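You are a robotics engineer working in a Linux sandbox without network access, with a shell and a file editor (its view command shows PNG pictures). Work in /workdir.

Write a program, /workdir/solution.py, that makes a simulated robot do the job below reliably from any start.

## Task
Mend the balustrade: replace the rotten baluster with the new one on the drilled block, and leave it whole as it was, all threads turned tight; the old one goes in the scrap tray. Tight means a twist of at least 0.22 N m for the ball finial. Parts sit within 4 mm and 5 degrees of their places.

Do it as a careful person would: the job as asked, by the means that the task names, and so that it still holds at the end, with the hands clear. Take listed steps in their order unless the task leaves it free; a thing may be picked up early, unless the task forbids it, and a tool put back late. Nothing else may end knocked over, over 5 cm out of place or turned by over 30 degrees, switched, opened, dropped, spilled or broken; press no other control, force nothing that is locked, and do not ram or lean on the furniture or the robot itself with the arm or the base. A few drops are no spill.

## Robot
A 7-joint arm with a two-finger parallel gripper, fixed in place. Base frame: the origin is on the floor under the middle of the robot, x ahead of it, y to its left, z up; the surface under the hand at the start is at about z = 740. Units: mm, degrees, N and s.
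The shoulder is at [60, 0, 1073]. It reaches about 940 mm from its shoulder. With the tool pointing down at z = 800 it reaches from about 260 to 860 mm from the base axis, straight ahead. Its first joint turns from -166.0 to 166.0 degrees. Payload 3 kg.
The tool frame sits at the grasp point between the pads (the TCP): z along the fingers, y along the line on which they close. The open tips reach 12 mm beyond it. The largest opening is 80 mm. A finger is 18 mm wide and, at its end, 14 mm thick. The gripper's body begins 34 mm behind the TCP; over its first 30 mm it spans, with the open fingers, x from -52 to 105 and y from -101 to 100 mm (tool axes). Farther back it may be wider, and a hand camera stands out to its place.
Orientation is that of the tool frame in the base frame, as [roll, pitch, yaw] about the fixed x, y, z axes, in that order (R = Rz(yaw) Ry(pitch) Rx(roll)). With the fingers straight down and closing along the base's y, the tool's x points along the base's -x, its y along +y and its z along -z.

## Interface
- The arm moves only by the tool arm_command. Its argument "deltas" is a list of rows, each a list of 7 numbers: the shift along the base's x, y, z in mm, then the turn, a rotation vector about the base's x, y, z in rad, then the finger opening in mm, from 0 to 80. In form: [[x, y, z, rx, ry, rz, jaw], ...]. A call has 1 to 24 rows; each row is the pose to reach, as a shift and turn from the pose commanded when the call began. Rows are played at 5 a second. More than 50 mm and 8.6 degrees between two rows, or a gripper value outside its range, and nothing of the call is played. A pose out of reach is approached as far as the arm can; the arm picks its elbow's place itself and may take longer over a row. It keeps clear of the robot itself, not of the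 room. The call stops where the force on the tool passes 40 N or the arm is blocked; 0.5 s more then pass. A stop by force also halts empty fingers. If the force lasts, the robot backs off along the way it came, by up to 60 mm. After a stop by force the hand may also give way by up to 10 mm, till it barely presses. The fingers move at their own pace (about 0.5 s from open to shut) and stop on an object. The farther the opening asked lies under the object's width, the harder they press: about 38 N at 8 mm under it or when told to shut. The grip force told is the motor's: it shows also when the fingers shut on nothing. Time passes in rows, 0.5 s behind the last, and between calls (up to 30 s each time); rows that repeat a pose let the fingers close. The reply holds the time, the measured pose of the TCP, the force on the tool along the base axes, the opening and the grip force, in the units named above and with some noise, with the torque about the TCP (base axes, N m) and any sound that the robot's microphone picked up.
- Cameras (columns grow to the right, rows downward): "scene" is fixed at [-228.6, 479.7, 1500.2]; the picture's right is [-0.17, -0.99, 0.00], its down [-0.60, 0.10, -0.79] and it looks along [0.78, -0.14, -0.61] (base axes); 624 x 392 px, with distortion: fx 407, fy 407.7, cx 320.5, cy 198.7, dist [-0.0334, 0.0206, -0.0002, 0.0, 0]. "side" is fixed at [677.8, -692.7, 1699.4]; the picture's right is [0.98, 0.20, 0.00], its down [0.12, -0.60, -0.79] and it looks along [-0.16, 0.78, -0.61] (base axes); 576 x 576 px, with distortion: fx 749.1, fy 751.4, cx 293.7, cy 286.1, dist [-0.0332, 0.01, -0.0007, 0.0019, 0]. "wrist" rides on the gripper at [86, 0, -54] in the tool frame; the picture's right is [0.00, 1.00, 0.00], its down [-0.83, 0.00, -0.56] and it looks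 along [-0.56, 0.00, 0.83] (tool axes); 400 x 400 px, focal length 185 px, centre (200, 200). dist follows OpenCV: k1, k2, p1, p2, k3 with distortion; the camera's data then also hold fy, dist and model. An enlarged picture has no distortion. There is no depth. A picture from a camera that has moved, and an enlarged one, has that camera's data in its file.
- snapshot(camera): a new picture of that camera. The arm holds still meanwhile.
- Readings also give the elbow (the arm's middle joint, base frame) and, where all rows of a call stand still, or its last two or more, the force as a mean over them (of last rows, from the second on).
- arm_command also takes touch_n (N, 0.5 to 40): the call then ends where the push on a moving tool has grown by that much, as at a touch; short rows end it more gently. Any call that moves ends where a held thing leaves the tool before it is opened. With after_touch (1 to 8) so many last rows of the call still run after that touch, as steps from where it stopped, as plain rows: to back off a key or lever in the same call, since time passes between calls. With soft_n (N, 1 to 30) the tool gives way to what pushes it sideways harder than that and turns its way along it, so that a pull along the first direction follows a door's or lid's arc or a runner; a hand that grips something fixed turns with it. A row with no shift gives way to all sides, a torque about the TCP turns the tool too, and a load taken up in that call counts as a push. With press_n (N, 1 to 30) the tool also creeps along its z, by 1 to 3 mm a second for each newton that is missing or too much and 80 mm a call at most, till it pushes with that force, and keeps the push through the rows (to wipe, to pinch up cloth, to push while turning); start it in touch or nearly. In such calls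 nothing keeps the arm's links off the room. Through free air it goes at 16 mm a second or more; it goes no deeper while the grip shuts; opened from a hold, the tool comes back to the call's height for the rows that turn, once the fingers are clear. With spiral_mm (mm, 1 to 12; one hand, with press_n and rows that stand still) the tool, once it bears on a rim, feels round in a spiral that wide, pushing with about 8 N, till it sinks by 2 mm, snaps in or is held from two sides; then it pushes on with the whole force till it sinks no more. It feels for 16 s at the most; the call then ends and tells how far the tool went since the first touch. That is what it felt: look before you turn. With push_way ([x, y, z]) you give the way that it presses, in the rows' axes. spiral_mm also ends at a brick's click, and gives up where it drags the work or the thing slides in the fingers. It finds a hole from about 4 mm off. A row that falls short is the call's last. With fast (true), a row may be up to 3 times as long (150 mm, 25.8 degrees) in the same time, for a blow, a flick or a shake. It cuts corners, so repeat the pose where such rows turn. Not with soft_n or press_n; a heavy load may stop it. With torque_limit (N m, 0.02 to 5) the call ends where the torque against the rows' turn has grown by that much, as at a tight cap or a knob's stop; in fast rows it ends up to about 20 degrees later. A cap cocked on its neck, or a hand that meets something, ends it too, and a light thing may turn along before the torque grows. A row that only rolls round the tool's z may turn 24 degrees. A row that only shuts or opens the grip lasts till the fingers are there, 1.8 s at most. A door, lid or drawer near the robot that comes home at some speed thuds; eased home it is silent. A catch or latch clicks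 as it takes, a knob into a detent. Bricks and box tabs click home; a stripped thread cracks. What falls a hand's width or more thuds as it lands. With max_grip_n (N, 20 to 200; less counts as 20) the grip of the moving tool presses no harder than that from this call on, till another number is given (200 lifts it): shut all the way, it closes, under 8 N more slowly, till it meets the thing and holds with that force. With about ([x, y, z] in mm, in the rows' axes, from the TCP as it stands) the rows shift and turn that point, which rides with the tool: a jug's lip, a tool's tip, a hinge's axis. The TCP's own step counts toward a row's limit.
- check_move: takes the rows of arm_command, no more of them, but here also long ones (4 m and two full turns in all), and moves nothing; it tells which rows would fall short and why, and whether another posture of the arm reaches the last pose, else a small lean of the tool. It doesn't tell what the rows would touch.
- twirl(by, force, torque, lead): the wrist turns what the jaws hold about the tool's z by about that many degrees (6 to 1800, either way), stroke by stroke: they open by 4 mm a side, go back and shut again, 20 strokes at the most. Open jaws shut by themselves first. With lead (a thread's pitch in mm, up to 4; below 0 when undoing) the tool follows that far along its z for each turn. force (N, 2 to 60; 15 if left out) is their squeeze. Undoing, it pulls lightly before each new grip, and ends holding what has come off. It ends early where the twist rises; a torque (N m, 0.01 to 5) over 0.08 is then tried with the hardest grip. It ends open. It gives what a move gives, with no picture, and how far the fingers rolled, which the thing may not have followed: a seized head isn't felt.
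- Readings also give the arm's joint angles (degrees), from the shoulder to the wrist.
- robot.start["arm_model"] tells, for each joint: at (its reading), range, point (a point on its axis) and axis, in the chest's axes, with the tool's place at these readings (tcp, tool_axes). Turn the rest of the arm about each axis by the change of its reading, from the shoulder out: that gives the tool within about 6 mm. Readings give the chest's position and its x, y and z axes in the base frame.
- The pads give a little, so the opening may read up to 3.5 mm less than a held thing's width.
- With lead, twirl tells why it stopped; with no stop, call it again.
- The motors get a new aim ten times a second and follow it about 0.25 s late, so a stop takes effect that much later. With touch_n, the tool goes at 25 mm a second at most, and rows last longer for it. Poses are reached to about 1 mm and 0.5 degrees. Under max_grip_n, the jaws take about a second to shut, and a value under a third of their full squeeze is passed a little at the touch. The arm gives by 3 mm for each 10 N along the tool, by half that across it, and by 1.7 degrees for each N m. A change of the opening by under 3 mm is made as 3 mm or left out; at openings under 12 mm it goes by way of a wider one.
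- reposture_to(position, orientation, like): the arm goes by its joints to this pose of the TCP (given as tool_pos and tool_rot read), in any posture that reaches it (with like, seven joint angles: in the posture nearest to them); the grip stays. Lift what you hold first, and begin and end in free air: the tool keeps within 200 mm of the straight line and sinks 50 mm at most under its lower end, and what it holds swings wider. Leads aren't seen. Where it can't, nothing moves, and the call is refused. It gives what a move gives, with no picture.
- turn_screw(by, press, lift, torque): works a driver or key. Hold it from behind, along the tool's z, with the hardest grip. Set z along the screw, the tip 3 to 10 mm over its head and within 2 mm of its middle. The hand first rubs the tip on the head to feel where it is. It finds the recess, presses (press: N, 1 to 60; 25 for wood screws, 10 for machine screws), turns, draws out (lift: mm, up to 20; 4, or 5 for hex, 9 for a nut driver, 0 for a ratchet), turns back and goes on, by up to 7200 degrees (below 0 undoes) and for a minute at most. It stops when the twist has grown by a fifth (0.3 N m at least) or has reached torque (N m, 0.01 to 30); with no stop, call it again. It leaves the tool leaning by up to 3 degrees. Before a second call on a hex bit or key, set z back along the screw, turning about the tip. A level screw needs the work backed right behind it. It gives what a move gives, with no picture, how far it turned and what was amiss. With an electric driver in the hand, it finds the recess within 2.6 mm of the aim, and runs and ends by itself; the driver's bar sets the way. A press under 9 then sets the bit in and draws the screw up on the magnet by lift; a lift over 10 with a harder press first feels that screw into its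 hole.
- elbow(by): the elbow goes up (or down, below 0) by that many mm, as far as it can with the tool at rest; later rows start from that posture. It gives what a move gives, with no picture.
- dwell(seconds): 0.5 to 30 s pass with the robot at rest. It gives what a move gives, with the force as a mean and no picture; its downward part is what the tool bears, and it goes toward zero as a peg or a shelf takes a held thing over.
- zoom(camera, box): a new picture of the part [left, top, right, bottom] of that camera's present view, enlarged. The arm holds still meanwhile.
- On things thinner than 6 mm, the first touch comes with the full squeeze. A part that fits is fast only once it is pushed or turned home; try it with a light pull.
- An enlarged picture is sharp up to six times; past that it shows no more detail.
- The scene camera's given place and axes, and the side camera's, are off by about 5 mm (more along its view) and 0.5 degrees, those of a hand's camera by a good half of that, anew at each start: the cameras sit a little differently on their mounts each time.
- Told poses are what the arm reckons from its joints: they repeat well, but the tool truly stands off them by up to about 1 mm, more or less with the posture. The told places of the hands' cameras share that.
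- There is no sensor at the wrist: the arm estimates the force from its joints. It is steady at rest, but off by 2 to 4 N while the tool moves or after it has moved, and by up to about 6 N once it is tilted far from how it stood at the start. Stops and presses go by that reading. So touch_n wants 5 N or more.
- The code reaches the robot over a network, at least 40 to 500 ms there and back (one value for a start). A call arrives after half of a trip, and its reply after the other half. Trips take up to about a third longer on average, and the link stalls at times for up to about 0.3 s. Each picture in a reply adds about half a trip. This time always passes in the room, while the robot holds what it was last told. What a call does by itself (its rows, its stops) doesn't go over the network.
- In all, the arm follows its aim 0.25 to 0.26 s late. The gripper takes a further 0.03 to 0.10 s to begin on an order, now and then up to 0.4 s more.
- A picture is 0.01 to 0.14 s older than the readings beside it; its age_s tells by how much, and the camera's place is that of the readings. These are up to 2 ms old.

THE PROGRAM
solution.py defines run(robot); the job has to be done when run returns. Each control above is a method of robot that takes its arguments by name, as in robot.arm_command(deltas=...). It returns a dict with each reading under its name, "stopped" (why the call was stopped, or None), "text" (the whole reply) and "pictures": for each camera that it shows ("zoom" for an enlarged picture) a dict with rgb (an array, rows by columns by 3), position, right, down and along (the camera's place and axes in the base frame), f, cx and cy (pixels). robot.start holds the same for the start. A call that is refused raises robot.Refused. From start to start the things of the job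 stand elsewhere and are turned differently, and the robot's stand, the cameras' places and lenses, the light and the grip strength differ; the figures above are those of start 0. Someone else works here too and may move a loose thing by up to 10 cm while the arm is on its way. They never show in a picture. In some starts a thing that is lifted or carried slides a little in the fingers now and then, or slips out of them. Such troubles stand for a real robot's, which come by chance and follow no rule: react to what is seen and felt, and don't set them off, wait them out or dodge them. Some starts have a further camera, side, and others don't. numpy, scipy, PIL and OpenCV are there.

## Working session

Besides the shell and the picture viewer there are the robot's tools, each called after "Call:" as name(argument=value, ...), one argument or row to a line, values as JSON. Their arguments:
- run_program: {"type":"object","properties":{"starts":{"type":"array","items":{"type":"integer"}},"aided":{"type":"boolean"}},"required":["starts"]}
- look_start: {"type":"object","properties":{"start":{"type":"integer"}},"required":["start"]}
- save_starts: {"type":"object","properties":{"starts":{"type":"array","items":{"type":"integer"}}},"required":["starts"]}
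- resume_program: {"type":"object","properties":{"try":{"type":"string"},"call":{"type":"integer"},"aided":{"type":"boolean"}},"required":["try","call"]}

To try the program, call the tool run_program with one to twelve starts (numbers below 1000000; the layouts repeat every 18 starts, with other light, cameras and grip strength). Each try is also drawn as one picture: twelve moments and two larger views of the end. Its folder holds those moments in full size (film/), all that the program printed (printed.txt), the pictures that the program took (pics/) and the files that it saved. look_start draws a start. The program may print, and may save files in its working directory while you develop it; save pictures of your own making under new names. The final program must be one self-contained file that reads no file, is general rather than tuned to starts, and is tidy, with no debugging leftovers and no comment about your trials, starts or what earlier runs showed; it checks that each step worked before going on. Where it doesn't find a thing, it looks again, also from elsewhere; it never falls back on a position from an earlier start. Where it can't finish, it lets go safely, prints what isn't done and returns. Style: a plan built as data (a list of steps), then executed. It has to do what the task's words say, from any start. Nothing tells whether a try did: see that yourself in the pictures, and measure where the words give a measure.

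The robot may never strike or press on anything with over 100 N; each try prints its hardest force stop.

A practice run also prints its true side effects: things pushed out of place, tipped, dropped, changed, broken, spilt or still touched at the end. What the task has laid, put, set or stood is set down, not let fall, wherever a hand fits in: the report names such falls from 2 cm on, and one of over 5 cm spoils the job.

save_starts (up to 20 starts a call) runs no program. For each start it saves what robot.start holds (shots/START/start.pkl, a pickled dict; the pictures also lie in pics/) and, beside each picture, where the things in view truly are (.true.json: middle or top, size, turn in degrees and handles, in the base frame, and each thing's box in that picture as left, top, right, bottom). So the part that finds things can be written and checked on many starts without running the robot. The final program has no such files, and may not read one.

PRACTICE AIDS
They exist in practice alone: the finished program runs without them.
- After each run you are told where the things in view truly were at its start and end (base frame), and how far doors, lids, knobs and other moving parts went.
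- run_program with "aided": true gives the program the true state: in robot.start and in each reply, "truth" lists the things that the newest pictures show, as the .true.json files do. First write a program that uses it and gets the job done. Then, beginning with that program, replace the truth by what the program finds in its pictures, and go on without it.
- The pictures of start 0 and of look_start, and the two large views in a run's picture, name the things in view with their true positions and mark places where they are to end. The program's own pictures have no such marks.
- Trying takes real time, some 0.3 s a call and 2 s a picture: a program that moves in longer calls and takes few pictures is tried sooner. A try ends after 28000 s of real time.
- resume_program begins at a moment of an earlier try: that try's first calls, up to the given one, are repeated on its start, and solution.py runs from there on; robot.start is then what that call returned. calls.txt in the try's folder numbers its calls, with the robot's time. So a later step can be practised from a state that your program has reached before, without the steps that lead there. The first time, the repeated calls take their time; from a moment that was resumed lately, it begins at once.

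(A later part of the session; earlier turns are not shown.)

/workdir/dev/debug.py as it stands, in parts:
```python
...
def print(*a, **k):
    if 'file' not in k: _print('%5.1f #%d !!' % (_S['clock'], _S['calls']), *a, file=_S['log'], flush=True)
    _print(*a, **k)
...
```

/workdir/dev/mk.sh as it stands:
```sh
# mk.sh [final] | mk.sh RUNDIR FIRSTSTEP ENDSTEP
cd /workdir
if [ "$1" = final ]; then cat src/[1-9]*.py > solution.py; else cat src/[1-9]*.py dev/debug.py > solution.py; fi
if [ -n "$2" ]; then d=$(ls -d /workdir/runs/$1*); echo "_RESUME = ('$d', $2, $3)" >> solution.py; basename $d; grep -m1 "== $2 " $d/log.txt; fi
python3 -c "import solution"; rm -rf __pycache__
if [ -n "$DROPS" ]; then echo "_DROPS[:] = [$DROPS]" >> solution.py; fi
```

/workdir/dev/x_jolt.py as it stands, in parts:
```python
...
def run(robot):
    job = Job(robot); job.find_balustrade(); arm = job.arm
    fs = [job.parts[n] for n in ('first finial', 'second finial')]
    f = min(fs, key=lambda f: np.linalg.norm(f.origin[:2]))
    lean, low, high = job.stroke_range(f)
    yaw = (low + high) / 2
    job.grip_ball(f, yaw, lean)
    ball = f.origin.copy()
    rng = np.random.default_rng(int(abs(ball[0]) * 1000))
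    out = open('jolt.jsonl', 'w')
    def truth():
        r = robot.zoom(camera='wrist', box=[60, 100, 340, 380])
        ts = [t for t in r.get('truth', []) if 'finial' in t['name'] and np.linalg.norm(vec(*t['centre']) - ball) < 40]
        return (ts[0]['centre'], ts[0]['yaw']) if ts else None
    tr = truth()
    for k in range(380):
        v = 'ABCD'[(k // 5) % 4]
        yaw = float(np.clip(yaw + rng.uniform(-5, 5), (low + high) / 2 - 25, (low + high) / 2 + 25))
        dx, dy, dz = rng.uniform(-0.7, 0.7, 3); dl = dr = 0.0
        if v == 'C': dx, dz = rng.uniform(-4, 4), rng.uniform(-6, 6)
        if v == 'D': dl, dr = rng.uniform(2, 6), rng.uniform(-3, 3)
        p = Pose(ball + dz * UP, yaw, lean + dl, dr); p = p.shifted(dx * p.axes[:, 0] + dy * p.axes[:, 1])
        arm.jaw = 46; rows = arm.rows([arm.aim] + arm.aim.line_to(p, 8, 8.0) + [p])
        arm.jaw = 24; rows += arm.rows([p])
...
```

Call:
run_program(
  starts=[108,109,110,111,112,113,114,119,122,32],
  aided=true,
)

```text
start 108: the program crashed; ended at 20 s after 8 calls; force stops 0; side effects: none; picture: runs/059_start108/film.png
truly, at the start (base frame, mm): balustrade sill middle [675.0, 327.0, 846.0], turned -48.0 degrees; baluster middle [621.0, 387.0, 841.0], turned -48.0 degrees; baluster middle [727.0, 102.0, 829.0], turned -20.0 degrees; baluster middle [693.0, 307.0, 841.0], turned -48.0 degrees; baluster middle [730.0, 267.0, 841.0], turned -48.0 degrees; drilled rail middle [675.0, 327.0, 913.0], turned -48.0 degrees; handrail middle [675.0, 327.0, 931.0], turned -48.0 degrees; ball finial middle [585.0, 427.0, 965.0], turned -48.0 degrees; ball finial middle [766.0, 227.0, 965.0], turned -48.0 degrees; rotten baluster middle [657.0, 347.0, 841.0], turned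 -48.0 degrees; scrap tray top [324.0, 536.0, 744.0], turned -45.0 degrees
truly, at the end (base frame, mm): balustrade sill middle [675.0, 327.0, 846.0], turned -48.0 degrees; baluster middle [621.0, 387.0, 841.0], turned -48.0 degrees; baluster middle [727.0, 102.0, 829.0], turned -20.0 degrees; baluster middle [693.0, 307.0, 841.0], turned -48.0 degrees; baluster middle [730.0, 267.0, 841.0], turned -48.0 degrees; drilled rail middle [675.0, 327.0, 913.0], turned -48.0 degrees; handrail middle [675.0, 327.0, 931.0], turned -48.0 degrees; ball finial middle [585.0, 427.0, 965.0], turned -48.0 degrees; ball finial middle [766.0, 227.0, 965.0], turned -48.0 degrees; rotten baluster middle [657.0, 347.0, 841.0], turned -48.0 degrees; scrap tray top [324.0, 536.0, 744.0], turned -45.0 degrees; leaflet middle [597.0, 695.0, 873.0], turned -43.0 degrees; drilled block middle [727.0, 102.0, 752.0], turned -20.0 degrees
Traceback (most recent call last):
  File "solution.py", line 1979, in run
    lean, low, high = job.stroke_range(f)
                      ~~~~~~~~~~~~~~~~^^^
  File "solution.py", line 1631, in stroke_range
    points, side, choices = self.obstacles(self.group(self.sill)), azimuth(ball), []
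                            ~~~~~~~~~~~~~~^^^^^^^^^^^^^^^^^^^^^^^
  File "solution.py", line 1021, in obstacles
    return np.vstack([thing.world(self.cloud[thing]) for thing in things]
           ~~~~~~~~~^^^^^^^^^^^^^^^^^^^^^^^^^^^^^^^^^^^^^^^^^^^^^^^^^^^^^
ValueError: need at least one array to concatenate

start 109: the program crashed; ended at 21 s after 8 calls; force stops 0; side effects: none; picture: runs/059_start109/film.png
truly, at the start (base frame, mm): balustrade sill middle [782.0, 310.0, 846.0], turned -61.0 degrees; baluster middle [743.0, 381.0, 841.0], turned -61.0 degrees; baluster middle [522.0, 147.0, 829.0], turned -54.0 degrees; baluster middle [796.0, 286.0, 841.0], turned -61.0 degrees; baluster middle [822.0, 239.0, 841.0], turned -61.0 degrees; drilled rail middle [782.0, 310.0, 913.0], turned -61.0 degrees; handrail middle [782.0, 310.0, 931.0], turned -61.0 degrees; ball finial middle [716.0, 428.0, 965.0], turned -61.0 degrees; ball finial middle [849.0, 192.0, 965.0], turned -61.0 degrees; rotten baluster middle [769.0, 333.0, 841.0], turned -61.0 degrees; scrap tray top [452.0, 442.0, 744.0], turned -26.0 degrees
truly, at the end (base frame, mm): balustrade sill middle [782.0, 310.0, 846.0], turned -61.0 degrees; baluster middle [743.0, 381.0, 841.0], turned -61.0 degrees; baluster middle [522.0, 147.0, 829.0], turned -54.0 degrees; baluster middle [796.0, 286.0, 841.0], turned -61.0 degrees; baluster middle [822.0, 239.0, 841.0], turned -61.0 degrees; drilled rail middle [782.0, 310.0, 913.0], turned -61.0 degrees; handrail middle [782.0, 310.0, 931.0], turned -61.0 degrees; ball finial middle [716.0, 428.0, 965.0], turned -61.0 degrees; ball finial middle [849.0, 192.0, 965.0], turned -61.0 degrees; rotten baluster middle [769.0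, 333.0, 841.0], turned -61.0 degrees; scrap tray top [452.0, 442.0, 744.0], turned -26.0 degrees; drilled block middle [522.0, 147.0, 752.0], turned -54.0 degrees
Traceback (most recent call last):
  File "solution.py", line 1979, in run
    lean, low, high = job.stroke_range(f)
                      ~~~~~~~~~~~~~~~~^^^
  File "solution.py", line 1631, in stroke_range
    points, side, choices = self.obstacles(self.group(self.sill)), azimuth(ball), []
                            ~~~~~~~~~~~~~~^^^^^^^^^^^^^^^^^^^^^^^
  File "solution.py", line 1021, in obstacles
    return np.vstack([thing.world(self.cloud[thing]) for thing in things]
           ~~~~~~~~~^^^^^^^^^^^^^^^^^^^^^^^^^^^^^^^^^^^^^^^^^^^^^^^^^^^^^
ValueError: need at least one array to concatenate

start 110: the program crashed; ended at 21 s after 8 calls; force stops 0; side effects: none; picture: runs/059_start110/film.png
truly, at the start (base frame, mm): balustrade sill middle [727.0, 185.0, 846.0], turned -24.0 degrees; baluster middle [653.0, 217.0, 841.0], turned -24.0 degrees; baluster middle [599.0, 42.0, 829.0], turned -67.0 degrees; baluster middle [752.0, 174.0, 841.0], turned -24.0 degrees; baluster middle [802.0, 152.0, 841.0], turned -24.0 degrees; drilled rail middle [727.0, 185.0, 913.0], turned -24.0 degrees; handrail middle [727.0, 185.0, 931.0], turned -24.0 degrees; ball finial middle [604.0, 239.0, 965.0], turned -24.0 degrees; ball finial middle [851.0, 131.0, 965.0], turned -24.0 degrees; rotten baluster middle [703.0, 195.0, 841.0], turned -24.0 degrees; scrap tray top [359.0, 430.0, 744.0], turned -45.0 degrees
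truly, at the end (base frame, mm): balustrade sill middle [727.0, 185.0, 846.0], turned -24.0 degrees; baluster middle [653.0, 217.0, 841.0], turned -24.0 degrees; baluster middle [599.0, 42.0, 829.0], turned -67.0 degrees; baluster middle [752.0, 174.0, 841.0], turned -24.0 degrees; baluster middle [802.0, 152.0, 841.0], turned -24.0 degrees; drilled rail middle [727.0, 185.0, 913.0], turned -24.0 degrees; handrail middle [727.0, 185.0, 931.0], turned -24.0 degrees; ball finial middle [604.0, 239.0, 965.0], turned -24.0 degrees; ball finial middle [851.0, 131.0, 965.0], turned -24.0 degrees; rotten baluster middle [703.0, 195.0, 841.0], turned -24.0 degrees; scrap tray top [359.0, 430.0, 744.0], turned -45.0 degrees; drilled block middle [599.0, 42.0, 752.0], turned -67.0 degrees
Traceback (most recent call last):
  File "solution.py", line 1979, in run
    lean, low, high = job.stroke_range(f)
                      ~~~~~~~~~~~~~~~~^^^
  File "solution.py", line 1631, in stroke_range
    points, side, choices = self.obstacles(self.group(self.sill)), azimuth(ball), []
                            ~~~~~~~~~~~~~~^^^^^^^^^^^^^^^^^^^^^^^
  File "solution.py", line 1021, in obstacles
    return np.vstack([thing.world(self.cloud[thing]) for thing in things]
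           ~~~~~~~~~^^^^^^^^^^^^^^^^^^^^^^^^^^^^^^^^^^^^^^^^^^^^^^^^^^^^^
ValueError: need at least one array to concatenate

start 111: the program crashed; ended at 20 s after 8 calls; force stops 0; side effects: none; picture: runs/059_start111/film.png
truly, at the start (base frame, mm): balustrade sill middle [466.0, 552.0, 846.0], turned -32.0 degrees; baluster middle [398.0, 595.0, 841.0], turned -32.0 degrees; baluster middle [246.0, 515.0, 829.0], turned -65.0 degrees; baluster middle [489.0, 538.0, 841.0], turned -32.0 degrees; baluster middle [535.0, 509.0, 841.0], turned -32.0 degrees; drilled rail middle [466.0, 552.0, 913.0], turned -32.0 degrees; handrail middle [466.0, 552.0, 931.0], turned -32.0 degrees; ball finial middle [352.0, 623.0, 965.0], turned -32.0 degrees; ball finial middle [581.0, 481.0, 965.0], turned -32.0 degrees; rotten baluster middle [444.0, 566.0, 841.0], turned -32.0 degrees; scrap tray top [79.0, 720.0, 744.0], turned 138.0 degrees; cramp wedge middle [458.0, 218.0, 752.0], turned 45.0 degrees; cramp wedge middle [557.0, 317.0, 752.0], turned 45.0 degrees; frame stile middle [571.0, 218.0, 755.0], turned -135.0 degrees
truly, at the end (base frame, mm): balustrade sill middle [466.0, 552.0, 846.0], turned -32.0 degrees; baluster middle [398.0, 595.0, 841.0], turned -32.0 degrees; baluster middle [246.0, 515.0, 829.0], turned -65.0 degrees; baluster middle [489.0, 538.0, 841.0], turned -32.0 degrees; baluster middle [535.0, 509.0, 841.0], turned -32.0 degrees; drilled rail middle [466.0, 552.0, 913.0], turned -32.0 degrees; handrail middle [466.0, 552.0, 931.0], turned -32.0 degrees; ball finial middle [352.0, 623.0, 965.0], turned -32.0 degrees; ball finial middle [581.0, 481.0, 965.0], turned -32.0 degrees; rotten baluster middle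 [444.0, 566.0, 841.0], turned -32.0 degrees; scrap tray top [79.0, 720.0, 744.0], turned 138.0 degrees; drilled block middle [246.0, 515.0, 752.0], turned -65.0 degrees; cramp wedge middle [557.0, 317.0, 752.0], turned 45.0 degrees
Traceback (most recent call last):
  File "solution.py", line 1979, in run
    lean, low, high = job.stroke_range(f)
                      ~~~~~~~~~~~~~~~~^^^
  File "solution.py", line 1631, in stroke_range
    points, side, choices = self.obstacles(self.group(self.sill)), azimuth(ball), []
                            ~~~~~~~~~~~~~~^^^^^^^^^^^^^^^^^^^^^^^
  File "solution.py", line 1021, in obstacles
    return np.vstack([thing.world(self.cloud[thing]) for thing in things]
           ~~~~~~~~~^^^^^^^^^^^^^^^^^^^^^^^^^^^^^^^^^^^^^^^^^^^^^^^^^^^^^
ValueError: need at least one array to concatenate

start 112: the program crashed; ended at 21 s after 8 calls; force stops 0; side effects: none; picture: runs/059_start112/film.png
truly, at the start (base frame, mm): balustrade sill middle [582.0, -368.0, 846.0], turned -81.0 degrees; baluster middle [570.0, -288.0, 841.0], turned -81.0 degrees; baluster middle [380.0, -298.0, 829.0], turned -53.0 degrees; baluster middle [586.0, -395.0, 841.0], turned -81.0 degrees; baluster middle [594.0, -448.0, 841.0], turned -81.0 degrees; drilled rail middle [582.0, -368.0, 913.0], turned -81.0 degrees; handrail middle [582.0, -368.0, 931.0], turned -81.0 degrees; ball finial middle [562.0, -235.0, 965.0], turned -81.0 degrees; ball finial middle [602.0, -502.0, 965.0], turned -81.0 degrees; rotten baluster middle [578.0, -342.0, 841.0], turned -81.0 degrees; scrap tray top [458.0, 150.0, 744.0], turned -90.0 degrees; leaflet middle [761.0, 94.0, 873.0], turned -77.0 degrees
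truly, at the end (base frame, mm): balustrade sill middle [582.0, -368.0, 846.0], turned -81.0 degrees; baluster middle [570.0, -288.0, 841.0], turned -81.0 degrees; baluster middle [380.0, -298.0, 829.0], turned -53.0 degrees; baluster middle [586.0, -395.0, 841.0], turned -81.0 degrees; baluster middle [594.0, -448.0, 841.0], turned -81.0 degrees; drilled rail middle [582.0, -368.0, 913.0], turned -81.0 degrees; handrail middle [582.0, -368.0, 931.0], turned -81.0 degrees; ball finial middle [562.0, -235.0, 965.0], turned -81.0 degrees; ball finial middle [602.0, -502.0, 965.0], turned -81.0 degrees; rotten baluster middle [578.0, -342.0, 841.0], turned -81.0 degrees; scrap tray top [458.0, 150.0, 744.0], turned -90.0 degrees; drilled block middle [380.0, -298.0, 752.0], turned -53.0 degrees
Traceback (most recent call last):
  File "solution.py", line 1979, in run
    lean, low, high = job.stroke_range(f)
                      ~~~~~~~~~~~~~~~~^^^
  File "solution.py", line 1631, in stroke_range
    points, side, choices = self.obstacles(self.group(self.sill)), azimuth(ball), []
                            ~~~~~~~~~~~~~~^^^^^^^^^^^^^^^^^^^^^^^
  File "solution.py", line 1021, in obstacles
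    return np.vstack([thing.world(self.cloud[thing]) for thing in things]
           ~~~~~~~~~^^^^^^^^^^^^^^^^^^^^^^^^^^^^^^^^^^^^^^^^^^^^^^^^^^^^^
ValueError: need at least one array to concatenate

start 113: the program crashed; ended at 23 s after 8 calls; force stops 0; side effects: none; picture: runs/059_start113/film.png
truly, at the start (base frame, mm): balustrade sill middle [584.0, 348.0, 846.0], turned -28.0 degrees; baluster middle [512.0, 386.0, 841.0], turned -28.0 degrees; baluster middle [409.0, 222.0, 829.0], turned -10.0 degrees; baluster middle [607.0, 335.0, 841.0], turned -28.0 degrees; baluster middle [655.0, 310.0, 841.0], turned -28.0 degrees; drilled rail middle [584.0, 348.0, 913.0], turned -28.0 degrees; handrail middle [584.0, 348.0, 931.0], turned -28.0 degrees; ball finial middle [464.0, 411.0, 965.0], turned -28.0 degrees; ball finial middle [703.0, 285.0, 965.0], turned -28.0 degrees; rotten baluster middle [560.0, 361.0, 841.0], turned -28.0 degrees; scrap tray top [41.0, 677.0, 744.0], turned -45.0 degrees
truly, at the end (base frame, mm): balustrade sill middle [584.0, 348.0, 846.0], turned -28.0 degrees; baluster middle [512.0, 386.0, 841.0], turned -28.0 degrees; baluster middle [409.0, 222.0, 829.0], turned -10.0 degrees; baluster middle [607.0, 335.0, 841.0], turned -28.0 degrees; baluster middle [655.0, 310.0, 841.0], turned -28.0 degrees; drilled rail middle [584.0, 348.0, 913.0], turned -28.0 degrees; handrail middle [584.0, 348.0, 931.0], turned -28.0 degrees; ball finial middle [464.0, 411.0, 965.0], turned -28.0 degrees; ball finial middle [703.0, 285.0, 965.0], turned -28.0 degrees; rotten baluster middle [560.0, 361.0, 841.0], turned -28.0 degrees; scrap tray top [41.0, 677.0, 744.0], turned -45.0 degrees; drilled block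 middle [409.0, 222.0, 752.0], turned -10.0 degrees
Traceback (most recent call last):
  File "solution.py", line 1979, in run
    lean, low, high = job.stroke_range(f)
                      ~~~~~~~~~~~~~~~~^^^
  File "solution.py", line 1631, in stroke_range
    points, side, choices = self.obstacles(self.group(self.sill)), azimuth(ball), []
                            ~~~~~~~~~~~~~~^^^^^^^^^^^^^^^^^^^^^^^
  File "solution.py", line 1021, in obstacles
    return np.vstack([thing.world(self.cloud[thing]) for thing in things]
           ~~~~~~~~~^^^^^^^^^^^^^^^^^^^^^^^^^^^^^^^^^^^^^^^^^^^^^^^^^^^^^
ValueError: need at least one array to concatenate

start 114: the program crashed; ended at 21 s after 8 calls; force stops 0; side effects: none; picture: runs/059_start114/film.png
truly, at the start (base frame, mm): balustrade sill middle [692.0, 330.0, 846.0], turned -16.0 degrees; baluster middle [614.0, 352.0, 841.0], turned -16.0 degrees; baluster middle [505.0, 138.0, 829.0], turned -71.0 degrees; baluster middle [718.0, 322.0, 841.0], turned -16.0 degrees; baluster middle [770.0, 307.0, 841.0], turned -16.0 degrees; drilled rail middle [692.0, 330.0, 913.0], turned -16.0 degrees; handrail middle [692.0, 330.0, 931.0], turned -16.0 degrees; ball finial middle [563.0, 367.0, 965.0], turned -16.0 degrees; ball finial middle [822.0, 292.0, 965.0], turned -16.0 degrees; rotten baluster middle [666.0, 337.0, 841.0], turned -16.0 degrees; scrap tray top [253.0, 536.0, 744.0], turned -45.0 degrees
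truly, at the end (base frame, mm): balustrade sill middle [692.0, 330.0, 846.0], turned -16.0 degrees; baluster middle [614.0, 352.0, 841.0], turned -16.0 degrees; baluster middle [505.0, 138.0, 829.0], turned -71.0 degrees; baluster middle [718.0, 322.0, 841.0], turned -16.0 degrees; baluster middle [770.0, 307.0, 841.0], turned -16.0 degrees; drilled rail middle [692.0, 330.0, 913.0], turned -16.0 degrees; handrail middle [692.0, 330.0, 931.0], turned -16.0 degrees; ball finial middle [563.0, 367.0, 965.0], turned -16.0 degrees; ball finial middle [822.0, 292.0, 965.0], turned -16.0 degrees; rotten baluster middle [666.0, 337.0, 841.0], turned -16.0 degrees; scrap tray top [253.0, 536.0, 744.0], turned -45.0 degrees; drilled block middle [505.0, 138.0, 752.0], turned -71.0 degrees
Traceback (most recent call last):
  File "solution.py", line 1979, in run
    lean, low, high = job.stroke_range(f)
                      ~~~~~~~~~~~~~~~~^^^
  File "solution.py", line 1631, in stroke_range
    points, side, choices = self.obstacles(self.group(self.sill)), azimuth(ball), []
                            ~~~~~~~~~~~~~~^^^^^^^^^^^^^^^^^^^^^^^
  File "solution.py", line 1021, in obstacles
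    return np.vstack([thing.world(self.cloud[thing]) for thing in things]
           ~~~~~~~~~^^^^^^^^^^^^^^^^^^^^^^^^^^^^^^^^^^^^^^^^^^^^^^^^^^^^^
ValueError: need at least one array to concatenate

start 119: the program crashed; ended at 21 s after 8 calls; force stops 0; side effects: none; picture: runs/059_start119/film.png
truly, at the start (base frame, mm): balustrade sill middle [670.0, -227.0, 846.0], turned -46.0 degrees; baluster middle [614.0, -169.0, 841.0], turned -46.0 degrees; baluster middle [585.0, -516.0, 829.0], turned -61.0 degrees; baluster middle [689.0, -247.0, 841.0], turned -46.0 degrees; baluster middle [726.0, -286.0, 841.0], turned -46.0 degrees; drilled rail middle [670.0, -227.0, 913.0], turned -46.0 degrees; handrail middle [670.0, -227.0, 931.0], turned -46.0 degrees; ball finial middle [577.0, -130.0, 965.0], turned -46.0 degrees; ball finial middle [763.0, -325.0, 965.0], turned -46.0 degrees; rotten baluster middle [651.0, -208.0, 841.0], turned -46.0 degrees; scrap tray top [608.0, 100.0, 744.0], turned -90.0 degrees
truly, at the end (base frame, mm): balustrade sill middle [670.0, -227.0, 846.0], turned -46.0 degrees; baluster middle [614.0, -169.0, 841.0], turned -46.0 degrees; baluster middle [585.0, -516.0, 829.0], turned -61.0 degrees; baluster middle [689.0, -247.0, 841.0], turned -46.0 degrees; baluster middle [726.0, -286.0, 841.0], turned -46.0 degrees; drilled rail middle [670.0, -227.0, 913.0], turned -46.0 degrees; handrail middle [670.0, -227.0, 931.0], turned -46.0 degrees; ball finial middle [577.0, -130.0, 965.0], turned -46.0 degrees; ball finial middle [763.0, -325.0, 965.0], turned -46.0 degrees; rotten baluster middle [651.0, -208.0, 841.0], turned -46.0 degrees; scrap tray top [608.0, 100.0, 744.0], turned -90.0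 degrees; leaflet middle [941.0, 8.0, 873.0], turned -86.0 degrees; scrap tray middle [608.0, 100.0, 755.0], turned -90.0 degrees
Traceback (most recent call last):
  File "solution.py", line 1979, in run
    lean, low, high = job.stroke_range(f)
                      ~~~~~~~~~~~~~~~~^^^
  File "solution.py", line 1631, in stroke_range
    points, side, choices = self.obstacles(self.group(self.sill)), azimuth(ball), []
                            ~~~~~~~~~~~~~~^^^^^^^^^^^^^^^^^^^^^^^
  File "solution.py", line 1021, in obstacles
    return np.vstack([thing.world(self.cloud[thing]) for thing in things]
           ~~~~~~~~~^^^^^^^^^^^^^^^^^^^^^^^^^^^^^^^^^^^^^^^^^^^^^^^^^^^^^
ValueError: need at least one array to concatenate

start 122: the program crashed; ended at 18 s after 8 calls; force stops 0; side effects: none; picture: runs/059_start122/film.png
truly, at the start (base frame, mm): balustrade sill middle [536.0, 243.0, 846.0], turned 4.0 degrees; baluster middle [456.0, 237.0, 841.0], turned 4.0 degrees; baluster middle [675.0, -28.0, 829.0], turned -70.0 degrees; baluster middle [563.0, 245.0, 841.0], turned 4.0 degrees; baluster middle [617.0, 249.0, 841.0], turned 4.0 degrees; drilled rail middle [536.0, 243.0, 913.0], turned 4.0 degrees; handrail middle [536.0, 243.0, 931.0], turned 4.0 degrees; ball finial middle [402.0, 233.0, 965.0], turned 4.0 degrees; ball finial middle [671.0, 253.0, 965.0], turned 4.0 degrees; rotten baluster middle [509.0, 241.0, 841.0], turned 4.0 degrees; scrap tray top [324.0, 465.0, 744.0], turned -45.0 degrees
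truly, at the end (base frame, mm): balustrade sill middle [536.0, 243.0, 846.0], turned 4.0 degrees; baluster middle [456.0, 237.0, 841.0], turned 4.0 degrees; baluster middle [675.0, -28.0, 829.0], turned -70.0 degrees; baluster middle [563.0, 245.0, 841.0], turned 4.0 degrees; baluster middle [617.0, 249.0, 841.0], turned 4.0 degrees; drilled rail middle [536.0, 243.0, 913.0], turned 4.0 degrees; handrail middle [536.0, 243.0, 931.0], turned 4.0 degrees; ball finial middle [402.0, 233.0, 965.0], turned 4.0 degrees; ball finial middle [671.0, 253.0, 965.0], turned 4.0 degrees; rotten baluster middle [509.0, 241.0, 841.0], turned 4.0 degrees; scrap tray top [324.0, 465.0, 744.0], turned -45.0 degrees; leaflet middle [625.0, 584.0, 873.0], turned -36.0 degrees; scrap tray middle [324.0, 465.0, 755.0], turned -45.0 degrees
Traceback (most recent call last):
  File "solution.py", line 1979, in run
    lean, low, high = job.stroke_range(f)
                      ~~~~~~~~~~~~~~~~^^^
  File "solution.py", line 1631, in stroke_range
    points, side, choices = self.obstacles(self.group(self.sill)), azimuth(ball), []
                            ~~~~~~~~~~~~~~^^^^^^^^^^^^^^^^^^^^^^^
  File "solution.py", line 1021, in obstacles
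    return np.vstack([thing.world(self.cloud[thing]) for thing in things]
           ~~~~~~~~~^^^^^^^^^^^^^^^^^^^^^^^^^^^^^^^^^^^^^^^^^^^^^^^^^^^^^
ValueError: need at least one array to concatenate

start 32: the program crashed; ended at 21 s after 8 calls; force stops 0; side effects: none; picture: runs/059_start32/film.png
truly, at the start (base frame, mm): balustrade sill middle [536.0, 243.0, 846.0], turned 4.0 degrees; baluster middle [456.0, 237.0, 841.0], turned 4.0 degrees; baluster middle [675.0, -28.0, 829.0], turned -70.0 degrees; baluster middle [563.0, 245.0, 841.0], turned 4.0 degrees; baluster middle [617.0, 249.0, 841.0], turned 4.0 degrees; drilled rail middle [536.0, 243.0, 913.0], turned 4.0 degrees; handrail middle [536.0, 243.0, 931.0], turned 4.0 degrees; ball finial middle [402.0, 233.0, 965.0], turned 4.0 degrees; ball finial middle [671.0, 253.0, 965.0], turned 4.0 degrees; rotten baluster middle [510.0, 241.0, 841.0], turned 4.0 degrees; scrap tray top [324.0, 465.0, 744.0], turned -45.0 degrees
truly, at the end (base frame, mm): balustrade sill middle [536.0, 243.0, 846.0], turned 4.0 degrees; baluster middle [456.0, 237.0, 841.0], turned 4.0 degrees; baluster middle [675.0, -28.0, 829.0], turned -70.0 degrees; baluster middle [563.0, 245.0, 841.0], turned 4.0 degrees; baluster middle [617.0, 249.0, 841.0], turned 4.0 degrees; drilled rail middle [536.0, 243.0, 913.0], turned 4.0 degrees; handrail middle [536.0, 243.0, 931.0], turned 4.0 degrees; ball finial middle [402.0, 233.0, 965.0], turned 4.0 degrees; ball finial middle [671.0, 253.0, 965.0], turned 4.0 degrees; rotten baluster middle [510.0, 241.0, 841.0], turned 4.0 degrees; scrap tray top [324.0, 465.0, 744.0], turned -45.0 degrees; leaflet middle [625.0, 584.0, 873.0], turned -36.0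 degrees; scrap tray middle [324.0, 465.0, 755.0], turned -45.0 degrees
Traceback (most recent call last):
  File "solution.py", line 1979, in run
    lean, low, high = job.stroke_range(f)
                      ~~~~~~~~~~~~~~~~^^^
  File "solution.py", line 1631, in stroke_range
    points, side, choices = self.obstacles(self.group(self.sill)), azimuth(ball), []
                            ~~~~~~~~~~~~~~^^^^^^^^^^^^^^^^^^^^^^^
  File "solution.py", line 1021, in obstacles
    return np.vstack([thing.world(self.cloud[thing]) for thing in things]
           ~~~~~~~~~^^^^^^^^^^^^^^^^^^^^^^^^^^^^^^^^^^^^^^^^^^^^^^^^^^^^^
ValueError: need at least one array to concatenate
```

```bash
cd /workdir && sed -i 's/job.find_balustrade(); arm/job.find_balustrade(); job.survey(); arm/' dev/x_jolt.py && sed 's/range(380)/range(22)/' dev/x_jolt.py > /tmp/x.py && cat src/[1-9]*.py /tmp/x.py > solution.py
```

```text
(no output)
```

Call:
run_program(
  starts=[122],
  aided=true,
)

```text
start 122: the program ran to its end; ended at 95 s after 46 calls; force stops 0; side effects: grille finial is still touched; picture: runs/060_start122/film.png
truly, at the start (base frame, mm): balustrade sill middle [536.0, 243.0, 846.0], turned 4.0 degrees; baluster middle [456.0, 237.0, 841.0], turned 4.0 degrees; baluster middle [675.0, -28.0, 829.0], turned -70.0 degrees; baluster middle [563.0, 245.0, 841.0], turned 4.0 degrees; baluster middle [617.0, 249.0, 841.0], turned 4.0 degrees; drilled rail middle [536.0, 243.0, 913.0], turned 4.0 degrees; handrail middle [536.0, 243.0, 931.0], turned 4.0 degrees; ball finial middle [402.0, 233.0, 965.0], turned 4.0 degrees; ball finial middle [671.0, 253.0, 965.0], turned 4.0 degrees; rotten baluster middle [509.0, 241.0, 841.0], turned 4.0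 degrees; scrap tray top [324.0, 465.0, 744.0], turned -45.0 degrees
truly, at the end (base frame, mm): balustrade sill middle [536.0, 241.0, 846.0], turned 4.0 degrees; baluster middle [455.0, 236.0, 841.0], turned 4.0 degrees; baluster middle [675.0, -28.0, 829.0], turned -70.0 degrees; baluster middle [562.0, 243.0, 841.0], turned 4.0 degrees; baluster middle [616.0, 246.0, 841.0], turned 3.0 degrees; drilled rail middle [536.0, 241.0, 913.0], turned 4.0 degrees; handrail middle [536.0, 241.0, 931.0], turned 4.0 degrees; ball finial middle [401.0, 233.0, 965.0], turned 4.0 degrees; ball finial middle [671.0, 250.0, 965.0], turned 4.0 degrees; rotten baluster middle [509.0, 240.0, 841.0], turned 4.0 degrees; scrap tray top [324.0, 465.0, 744.0], turned -45.0 degrees; scrap tray middle [324.0, 465.0, 755.0], turned -45.0 degrees; leaflet middle [625.0, 584.0, 873.0], turned -36.0 degrees; drilled block middle [675.0, -28.0, 752.0], turned -70.0 degrees
```

```bash
cd /workdir; python3 - <<'EOF'
import json,glob
for l in open(sorted(glob.glob('runs/*/jolt.jsonl'))[-1]):
    e=json.loads(l); print(e['k'],e['v'],round(e['yaw'],1),e['w'],e['g'],e['F'],e['T'][2],e['st'],e.get('after'))
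EOF
```

```text
0 A 80.3 31.8 42.2 [0.4, 0.8, 1.5] -0.24 None None
1 A 75.6 32.2 35.8 [-1.3, 0.2, 1.4] 0.18 None None
2 A 77.6 31.8 42.6 [-0.8, 0.1, 1.9] 0.14 None None
3 A 75.5 32.2 35.7 [-3.7, 1.3, 1.6] 0.12 None None
4 A 74.0 32.5 35.5 [-1.7, 1.3, 0.3] -0.08 None None
5 B 75.0 32.5 17.3 [-4.1, -0.4, 1.4] 0.06 None None
6 B 75.4 32.5 16.4 [-0.9, 0.8, 0.6] -0.18 None None
7 B 74.5 32.5 20.5 [-0.4, 0.8, 0.8] 0.07 None None
8 B 70.8 32.5 20.6 [-0.4, -0.1, -0.6] -0.28 None None
9 B 68.7 32.9 20.7 [-0.1, 0.3, 0.4] -0.11 None None
10 C 65.9 33.9 43.3 [2.8, -0.5, 1.1] -0.04 None None
11 C 62.9 33.9 43.3 [-3.1, -1.0, 4.0] -0.01 None None
12 C 59.0 33.6 42.0 [-3.7, -1.7, 5.3] 0.05 None None
13 C 59.9 32.5 37.9 [-1.0, 1.0, 1.9] -0.44 None None
14 C 55.9 32.2 37.8 [0.6, 0.2, 0.9] -0.11 None None
15 D 58.9 32.5 35.3 [-3.6, -0.7, 1.2] 0.04 None None
16 D 54.3 32.2 37.5 [-0.2, 0.1, 1.6] 0.02 None None
17 D 54.3 32.2 42.8 [-1.0, 0.9, 1.2] -0.23 None None
18 D 58.8 32.5 36.3 [0.4, -0.3, 1.6] -0.08 None None
19 D 58.4 32.5 38.8 [-0.4, -0.5, 1.0] -0.19 None [[401.0, 233.0, 965.0], 4.0]
20 A 59.6 32.5 38.2 [0.2, 0.4, 1.1] 0.09 None None
21 A 60.7 32.5 38.7 [-0.6, 0.5, 1.2] 0.05 None None
```

```bash
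cd /workdir && cat src/[1-9]*.py dev/x_jolt.py > solution.py
```

```text
(no output)
```

Call:
run_program(
  starts=[109,111,112,113,114,119,122,32],
  aided=true,
)

```text
start 109: the program ran to its end; ended at 835 s after 422 calls; force stops 0; side effects: grille finial is still touched; picture: runs/061_start109/film.png
truly, at the start (base frame, mm): balustrade sill middle [782.0, 310.0, 846.0], turned -61.0 degrees; baluster middle [743.0, 381.0, 841.0], turned -61.0 degrees; baluster middle [522.0, 147.0, 829.0], turned -54.0 degrees; baluster middle [796.0, 286.0, 841.0], turned -61.0 degrees; baluster middle [822.0, 239.0, 841.0], turned -61.0 degrees; drilled rail middle [782.0, 310.0, 913.0], turned -61.0 degrees; handrail middle [782.0, 310.0, 931.0], turned -61.0 degrees; ball finial middle [716.0, 428.0, 965.0], turned -61.0 degrees; ball finial middle [849.0, 192.0, 965.0], turned -61.0 degrees; rotten baluster middle [769.0, 333.0, 841.0], turned -61.0 degrees; scrap tray top [452.0, 442.0, 744.0], turned -26.0 degrees
truly, at the end (base frame, mm): balustrade sill middle [798.0, 325.0, 846.0], turned -57.0 degrees; baluster middle [754.0, 393.0, 841.0], turned -58.0 degrees; baluster middle [522.0, 147.0, 829.0], turned -54.0 degrees; baluster middle [813.0, 303.0, 841.0], turned -50.0 degrees; baluster middle [842.0, 257.0, 841.0], turned -46.0 degrees; drilled rail middle [798.0, 325.0, 913.0], turned -57.0 degrees; handrail middle [798.0, 325.0, 931.0], turned -57.0 degrees; ball finial middle [725.0, 439.0, 965.0], turned -42.0 degrees; ball finial middle [871.0, 211.0, 965.0], turned -57.0 degrees; rotten baluster middle [783.0, 348.0, 841.0], turned -56.0 degrees; scrap tray top [452.0, 442.0, 744.0], turned -26.0 degrees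; scrap tray middle [452.0, 442.0, 755.0], turned -26.0 degrees; leaflet middle [534.0, 738.0, 873.0], turned -36.0 degrees; drilled block middle [522.0, 147.0, 752.0], turned -54.0 degrees

start 111: the program ran to its end; ended at 839 s after 423 calls; force stops 1, the hardest at 40 N; side effects: grille finial is still touched; picture: runs/061_start111/film.png
truly, at the start (base frame, mm): balustrade sill middle [466.0, 552.0, 846.0], turned -32.0 degrees; baluster middle [398.0, 595.0, 841.0], turned -32.0 degrees; baluster middle [246.0, 515.0, 829.0], turned -65.0 degrees; baluster middle [489.0, 538.0, 841.0], turned -32.0 degrees; baluster middle [535.0, 509.0, 841.0], turned -32.0 degrees; drilled rail middle [466.0, 552.0, 913.0], turned -32.0 degrees; handrail middle [466.0, 552.0, 931.0], turned -32.0 degrees; ball finial middle [352.0, 623.0, 965.0], turned -32.0 degrees; ball finial middle [581.0, 481.0, 965.0], turned -32.0 degrees; rotten baluster middle [444.0, 566.0, 841.0], turned -32.0 degrees; scrap tray top [79.0, 720.0, 744.0], turned 138.0 degrees; cramp wedge middle [458.0, 218.0, 752.0], turned 45.0 degrees; cramp wedge middle [557.0, 317.0, 752.0], turned 45.0 degrees; frame stile middle [571.0, 218.0, 755.0], turned -135.0 degrees
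truly, at the end (base frame, mm): balustrade sill middle [472.0, 575.0, 846.0], turned -25.0 degrees; baluster middle [398.0, 608.0, 841.0], turned -27.0 degrees; baluster middle [246.0, 515.0, 829.0], turned -65.0 degrees; baluster middle [496.0, 563.0, 841.0], turned -25.0 degrees; baluster middle [545.0, 541.0, 841.0], turned -25.0 degrees; drilled rail middle [472.0, 575.0, 913.0], turned -25.0 degrees; handrail middle [472.0, 575.0, 931.0], turned -25.0 degrees; ball finial middle [349.0, 631.0, 965.0], turned 0.0 degrees; ball finial middle [594.0, 518.0, 965.0], turned -24.0 degrees; rotten baluster middle [447.0, 586.0, 841.0], turned -26.0 degrees; scrap tray top [79.0, 720.0, 744.0], turned 138.0 degrees; drilled block middle [246.0, 515.0, 752.0], turned -65.0 degrees; scrap tray middle [79.0, 720.0, 755.0], turned 138.0 degrees; cramp wedge middle [557.0, 317.0, 752.0], turned 45.0 degrees

start 112: the program ran to its end; ended at 936 s after 422 calls; force stops 0; side effects: grille finial is still touched; picture: runs/061_start112/film.png
truly, at the start (base frame, mm): balustrade sill middle [582.0, -368.0, 846.0], turned -81.0 degrees; baluster middle [570.0, -288.0, 841.0], turned -81.0 degrees; baluster middle [380.0, -298.0, 829.0], turned -53.0 degrees; baluster middle [586.0, -395.0, 841.0], turned -81.0 degrees; baluster middle [594.0, -448.0, 841.0], turned -81.0 degrees; drilled rail middle [582.0, -368.0, 913.0], turned -81.0 degrees; handrail middle [582.0, -368.0, 931.0], turned -81.0 degrees; ball finial middle [562.0, -235.0, 965.0], turned -81.0 degrees; ball finial middle [602.0, -502.0, 965.0], turned -81.0 degrees; rotten baluster middle [578.0, -342.0, 841.0], turned -81.0 degrees; scrap tray top [458.0, 150.0, 744.0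], turned -90.0 degrees; leaflet middle [761.0, 94.0, 873.0], turned -77.0 degrees
truly, at the end (base frame, mm): balustrade sill middle [587.0, -367.0, 846.0], turned -80.0 degrees; baluster middle [572.0, -287.0, 841.0], turned -80.0 degrees; baluster middle [380.0, -298.0, 829.0], turned -53.0 degrees; baluster middle [592.0, -394.0, 841.0], turned -79.0 degrees; baluster middle [601.0, -447.0, 841.0], turned -78.0 degrees; drilled rail middle [587.0, -367.0, 913.0], turned -80.0 degrees; handrail middle [587.0, -367.0, 931.0], turned -80.0 degrees; ball finial middle [563.0, -234.0, 965.0], turned -82.0 degrees; ball finial middle [611.0, -500.0, 965.0], turned -80.0 degrees; rotten baluster middle [582.0, -340.0, 841.0], turned -80.0 degrees; scrap tray top [458.0, 150.0, 744.0], turned -90.0 degrees; drilled block middle [380.0, -298.0, 752.0], turned -53.0 degrees; leaflet middle [761.0, 94.0, 873.0], turned -77.0 degrees

start 113: the program ran to its end; ended at 1045 s after 423 calls; force stops 1, the hardest at 40 N; side effects: grille finial is still touched; picture: runs/061_start113/film.png
truly, at the start (base frame, mm): balustrade sill middle [584.0, 348.0, 846.0], turned -28.0 degrees; baluster middle [512.0, 386.0, 841.0], turned -28.0 degrees; baluster middle [409.0, 222.0, 829.0], turned -10.0 degrees; baluster middle [607.0, 335.0, 841.0], turned -28.0 degrees; baluster middle [655.0, 310.0, 841.0], turned -28.0 degrees; drilled rail middle [584.0, 348.0, 913.0], turned -28.0 degrees; handrail middle [584.0, 348.0, 931.0], turned -28.0 degrees; ball finial middle [464.0, 411.0, 965.0], turned -28.0 degrees; ball finial middle [703.0, 285.0, 965.0], turned -28.0 degrees; rotten baluster middle [560.0, 361.0, 841.0], turned -28.0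 degrees; scrap tray top [41.0, 677.0, 744.0], turned -45.0 degrees
truly, at the end (base frame, mm): balustrade sill middle [592.0, 376.0, 846.0], turned -19.0 degrees; baluster middle [515.0, 402.0, 841.0], turned -26.0 degrees; baluster middle [409.0, 222.0, 829.0], turned -10.0 degrees; baluster middle [617.0, 367.0, 841.0], turned -18.0 degrees; baluster middle [668.0, 349.0, 841.0], turned -16.0 degrees; drilled rail middle [592.0, 376.0, 913.0], turned -19.0 degrees; handrail middle [592.0, 376.0, 931.0], turned -19.0 degrees; ball finial middle [464.0, 420.0, 965.0], turned -21.0 degrees; ball finial middle [719.0, 331.0, 965.0], turned -19.0 degrees; rotten baluster middle [566.0, 385.0, 841.0], turned -23.0 degrees; scrap tray top [41.0, 677.0, 744.0], turned -45.0 degrees; drilled block middle [409.0, 222.0, 752.0], turned -10.0 degrees; cramp wedge middle [699.0, 105.0, 752.0], turned 45.0 degrees

start 114: the program ran to its end; ended at 869 s after 422 calls; force stops 0; side effects: grille finial is still touched; picture: runs/061_start114/film.png
truly, at the start (base frame, mm): balustrade sill middle [692.0, 330.0, 846.0], turned -16.0 degrees; baluster middle [614.0, 352.0, 841.0], turned -16.0 degrees; baluster middle [505.0, 138.0, 829.0], turned -71.0 degrees; baluster middle [718.0, 322.0, 841.0], turned -16.0 degrees; baluster middle [770.0, 307.0, 841.0], turned -16.0 degrees; drilled rail middle [692.0, 330.0, 913.0], turned -16.0 degrees; handrail middle [692.0, 330.0, 931.0], turned -16.0 degrees; ball finial middle [563.0, 367.0, 965.0], turned -16.0 degrees; ball finial middle [822.0, 292.0, 965.0], turned -16.0 degrees; rotten baluster middle [666.0, 337.0, 841.0], turned -16.0 degrees; scrap tray top [253.0, 536.0, 744.0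], turned -45.0 degrees
truly, at the end (base frame, mm): balustrade sill middle [689.0, 330.0, 846.0], turned -16.0 degrees; baluster middle [612.0, 352.0, 841.0], turned -16.0 degrees; baluster middle [505.0, 138.0, 829.0], turned -71.0 degrees; baluster middle [715.0, 323.0, 841.0], turned -17.0 degrees; baluster middle [767.0, 308.0, 841.0], turned -18.0 degrees; drilled rail middle [689.0, 330.0, 913.0], turned -16.0 degrees; handrail middle [690.0, 330.0, 931.0], turned -16.0 degrees; ball finial middle [560.0, 367.0, 965.0], turned -13.0 degrees; ball finial middle [819.0, 293.0, 965.0], turned -16.0 degrees; rotten baluster middle [663.0, 338.0, 841.0], turned -16.0 degrees; scrap tray top [253.0, 536.0, 744.0], turned -45.0 degrees; drilled block middle [505.0, 138.0, 752.0], turned -71.0 degrees; leaflet middle [480.0, 709.0, 873.0], turned -58.0 degrees; scrap tray middle [253.0, 536.0, 755.0], turned -45.0 degrees

start 119: the program ran to its end; ended at 883 s after 421 calls; force stops 1, the hardest at 40 N; side effects: grille finial is still touched; picture: runs/061_start119/film.png
truly, at the start (base frame, mm): balustrade sill middle [670.0, -227.0, 846.0], turned -46.0 degrees; baluster middle [614.0, -169.0, 841.0], turned -46.0 degrees; baluster middle [585.0, -516.0, 829.0], turned -61.0 degrees; baluster middle [689.0, -247.0, 841.0], turned -46.0 degrees; baluster middle [726.0, -286.0, 841.0], turned -46.0 degrees; drilled rail middle [670.0, -227.0, 913.0], turned -46.0 degrees; handrail middle [670.0, -227.0, 931.0], turned -46.0 degrees; ball finial middle [577.0, -130.0, 965.0], turned -46.0 degrees; ball finial middle [763.0, -325.0, 965.0], turned -46.0 degrees; rotten baluster middle [651.0, -208.0, 841.0], turned -46.0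 degrees; scrap tray top [608.0, 100.0, 744.0], turned -90.0 degrees
truly, at the end (base frame, mm): balustrade sill middle [659.0, -237.0, 846.0], turned -51.0 degrees; baluster middle [607.0, -175.0, 841.0], turned -48.0 degrees; baluster middle [585.0, -516.0, 829.0], turned -61.0 degrees; baluster middle [675.0, -258.0, 841.0], turned -53.0 degrees; baluster middle [710.0, -300.0, 841.0], turned -54.0 degrees; drilled rail middle [659.0, -237.0, 913.0], turned -51.0 degrees; handrail middle [659.0, -237.0, 931.0], turned -51.0 degrees; ball finial middle [573.0, -133.0, 965.0], turned -53.0 degrees; ball finial middle [744.0, -342.0, 965.0], turned -50.0 degrees; rotten baluster middle [642.0, -216.0, 841.0], turned -51.0 degrees; scrap tray top [608.0, 100.0, 744.0], turned -90.0 degrees; scrap tray middle [608.0, 100.0, 755.0], turned -90.0 degrees; leaflet middle [941.0, 8.0, 873.0], turned -86.0 degrees; drilled block middle [585.0, -516.0, 752.0], turned -61.0 degrees

start 122: the program ran to its end; ended at 884 s after 424 calls; force stops 1, the hardest at 40 N; side effects: grille finial is still touched; picture: runs/061_start122/film.png
truly, at the start (base frame, mm): balustrade sill middle [536.0, 243.0, 846.0], turned 4.0 degrees; baluster middle [456.0, 237.0, 841.0], turned 4.0 degrees; baluster middle [675.0, -28.0, 829.0], turned -70.0 degrees; baluster middle [563.0, 245.0, 841.0], turned 4.0 degrees; baluster middle [617.0, 249.0, 841.0], turned 4.0 degrees; drilled rail middle [536.0, 243.0, 913.0], turned 4.0 degrees; handrail middle [536.0, 243.0, 931.0], turned 4.0 degrees; ball finial middle [402.0, 233.0, 965.0], turned 4.0 degrees; ball finial middle [671.0, 253.0, 965.0], turned 4.0 degrees; rotten baluster middle [509.0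, 241.0, 841.0], turned 4.0 degrees; scrap tray top [324.0, 465.0, 744.0], turned -45.0 degrees
truly, at the end (base frame, mm): balustrade sill middle [531.0, 231.0, 846.0], turned 3.0 degrees; baluster middle [450.0, 227.0, 841.0], turned 4.0 degrees; baluster middle [675.0, -28.0, 829.0], turned -70.0 degrees; baluster middle [558.0, 232.0, 841.0], turned 0.0 degrees; baluster middle [612.0, 235.0, 841.0], turned -4.0 degrees; drilled rail middle [531.0, 231.0, 913.0], turned 3.0 degrees; handrail middle [531.0, 231.0, 931.0], turned 3.0 degrees; ball finial middle [397.0, 224.0, 965.0], turned 6.0 degrees; ball finial middle [666.0, 238.0, 965.0], turned 3.0 degrees; rotten baluster middle [504.0, 230.0, 841.0], turned 1.0 degrees; scrap tray top [324.0, 465.0, 744.0], turned -45.0 degrees; scrap tray middle [324.0, 465.0, 755.0], turned -45.0 degrees; drilled block middle [675.0, -28.0, 752.0], turned -70.0 degrees; leaflet middle [625.0, 584.0, 873.0], turned -36.0 degrees

start 32: the program ran to its end; ended at 893 s after 422 calls; force stops 0; side effects: grille finial is still touched; picture: runs/061_start32/film.png
truly, at the start (base frame, mm): balustrade sill middle [536.0, 243.0, 846.0], turned 4.0 degrees; baluster middle [456.0, 237.0, 841.0], turned 4.0 degrees; baluster middle [675.0, -28.0, 829.0], turned -70.0 degrees; baluster middle [563.0, 245.0, 841.0], turned 4.0 degrees; baluster middle [617.0, 249.0, 841.0], turned 4.0 degrees; drilled rail middle [536.0, 243.0, 913.0], turned 4.0 degrees; handrail middle [536.0, 243.0, 931.0], turned 4.0 degrees; ball finial middle [402.0, 233.0, 965.0], turned 4.0 degrees; ball finial middle [671.0, 253.0, 965.0], turned 4.0 degrees; rotten baluster middle [510.0, 241.0, 841.0], turned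 4.0 degrees; scrap tray top [324.0, 465.0, 744.0], turned -45.0 degrees
truly, at the end (base frame, mm): balustrade sill middle [534.0, 230.0, 846.0], turned 2.0 degrees; baluster middle [453.0, 227.0, 841.0], turned 3.0 degrees; baluster middle [675.0, -28.0, 829.0], turned -70.0 degrees; baluster middle [560.0, 231.0, 841.0], turned -3.0 degrees; baluster middle [614.0, 233.0, 841.0], turned -2.0 degrees; drilled rail middle [534.0, 230.0, 913.0], turned 2.0 degrees; handrail middle [534.0, 230.0, 931.0], turned 2.0 degrees; ball finial middle [399.0, 224.0, 965.0], turned 0.0 degrees; ball finial middle [669.0, 235.0, 965.0], turned 2.0 degrees; rotten baluster middle [506.0, 229.0, 841.0], turned 1.0 degrees; scrap tray top [324.0, 465.0, 744.0], turned -45.0 degrees; scrap tray middle [324.0, 465.0, 755.0], turned -45.0 degrees; drilled block middle [675.0, -28.0, 752.0], turned -70.0 degrees; leaflet middle [625.0, 584.0, 873.0], turned -36.0 degrees
```

```bash
cd /workdir; sh dev/mk.sh; cat > dev/jo.py <<'EOF'
import json,glob,sys,collections,numpy as np
cnt=collections.Counter(); odd=collections.Counter()
for f in sorted(glob.glob('runs/%s*/jolt.jsonl'%sys.argv[1])):
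    E=[json.loads(l) for l in open(f)]
    print(f, len(E), 'lean', E[0]['lean'], 'finial yaws', [e['after'][1] for e in E if e.get('after')][:30])
    for e in E:
        cnt[e['v']]+=1
        if e['odd']:
            odd[e['v']]+=1
            if len(sys.argv)>2: print('  ',e['k'],e['v'],'rel %.1f'%((e['yaw']-e['tr'][1])%30 if e['tr'] else -1),np.round(e['d'],1),'%.1f %.1f'%(e['dl'],e['dr']),e['w'],e['g'],e['F'],(e['st'] or '')[:40],e['tr'] and e['tr'][1],'->',e['after'] and e['after'][1])
print(cnt,odd)
EOF
python3 dev/jo.py 061 v | cut -c1-200 | head -70
```

```text
runs/061_start109/jolt.jsonl 380 lean 10 finial yaws [-59.0, -58.0, -55.0, -53.0, -53.0, -53.0, -54.0, -52.0, -52.0, -50.0, -50.0, -49.0, -49.0, -48.0, -47.0, -47.0, -45.0, -44.0, -42.0]
runs/061_start111/jolt.jsonl 380 lean 0 finial yaws [-31.0, -31.0, -31.0, -30.0, -29.0, -29.0, -28.0, -27.0, -27.0, -26.0, -24.0, -23.0, -21.0, -16.0, -14.0, -13.0, -12.0, -10.0, -2.0, 0.0]
   311 C rel 4.1 [ 1.2 -0.7 -1.3] 0.0 0.0 33.4 29.5 [-1.1, -1.4, 1.5] stopped in row 4: the force on the tool  -14.0 -> -13.0
runs/061_start112/jolt.jsonl 380 lean 0 finial yaws [-82.0, -83.0, -83.0, -84.0, -83.0, -84.0, -85.0, -85.0, -84.0, -84.0, -84.0, -84.0, -84.0, -84.0, -83.0, -82.0, -82.0, -82.0, -82.0]
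runs/061_start113/jolt.jsonl 380 lean 0 finial yaws [-27.0, -26.0, -27.0, -26.0, -26.0, -27.0, -26.0, -24.0, -23.0, -22.0, -23.0, -21.0, -21.0, -20.0, -20.0, -20.0, -20.0, -19.0, -20.0, -21.0]
   33 C rel 6.5 [ 0.1 -0.2 -2.2] 0.0 0.0 33.3 40.9 [-3.9, -0.5, -0.5] stopped in row 4: the force on the tool  -27.0 -> -26.0
runs/061_start114/jolt.jsonl 380 lean 0 finial yaws [-17.0, -16.0, -16.0, -16.0, -15.0, -16.0, -16.0, -14.0, -13.0, -14.0, -12.0, -12.0, -12.0, -12.0, -13.0, -13.0, -13.0, -13.0, -13.0]
runs/061_start119/jolt.jsonl 380 lean 0 finial yaws [-47.0, -48.0, -48.0, -49.0, -49.0, -50.0, -50.0, -50.0, -52.0, -53.0, -52.0, -52.0, -53.0, -53.0, -53.0, -52.0, -52.0, -52.0, -53.0, -53.0]
   35 D rel 13.7 [-0.  -0.3 -0.3] 3.5 -1.7 32.3 36.9 [-5.0, -0.1, 1.3] stopped in row 4: the force on the tool  -47.0 -> -48.0
runs/061_start122/jolt.jsonl 380 lean 0 finial yaws [5.0, 5.0, 5.0, 5.0, 4.0, 5.0, 5.0, 5.0, 6.0, 7.0, 7.0, 8.0, 8.0, 8.0, 8.0, 8.0, 9.0, 9.0, 9.0, 7.0, 6.0]
   134 C rel 26.0 [-3.3 -0.3 -4. ] 0.0 0.0 33.9 42.8 [-8.6, -5.1, 10.4]  5.0 -> 5.0
   233 C rel 27.5 [ 2.8 -0.5 -2.2] 0.0 0.0 33.9 43.2 [-3.9, -2.0, 2.1] stopped in row 4: the force on the tool  8.0 -> 8.0
runs/061_start32/jolt.jsonl 380 lean 0 finial yaws [5.0, 3.0, 2.0, 2.0, 1.0, 0.0, 0.0, -2.0, -1.0, -1.0, -1.0, -1.0, -1.0, -1.0, -2.0, -2.0, -2.0, -1.0, 0.0]
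Counter({'A': 760, 'B': 760, 'C': 760, 'D': 760}) Counter({'C': 4, 'D': 1})
```

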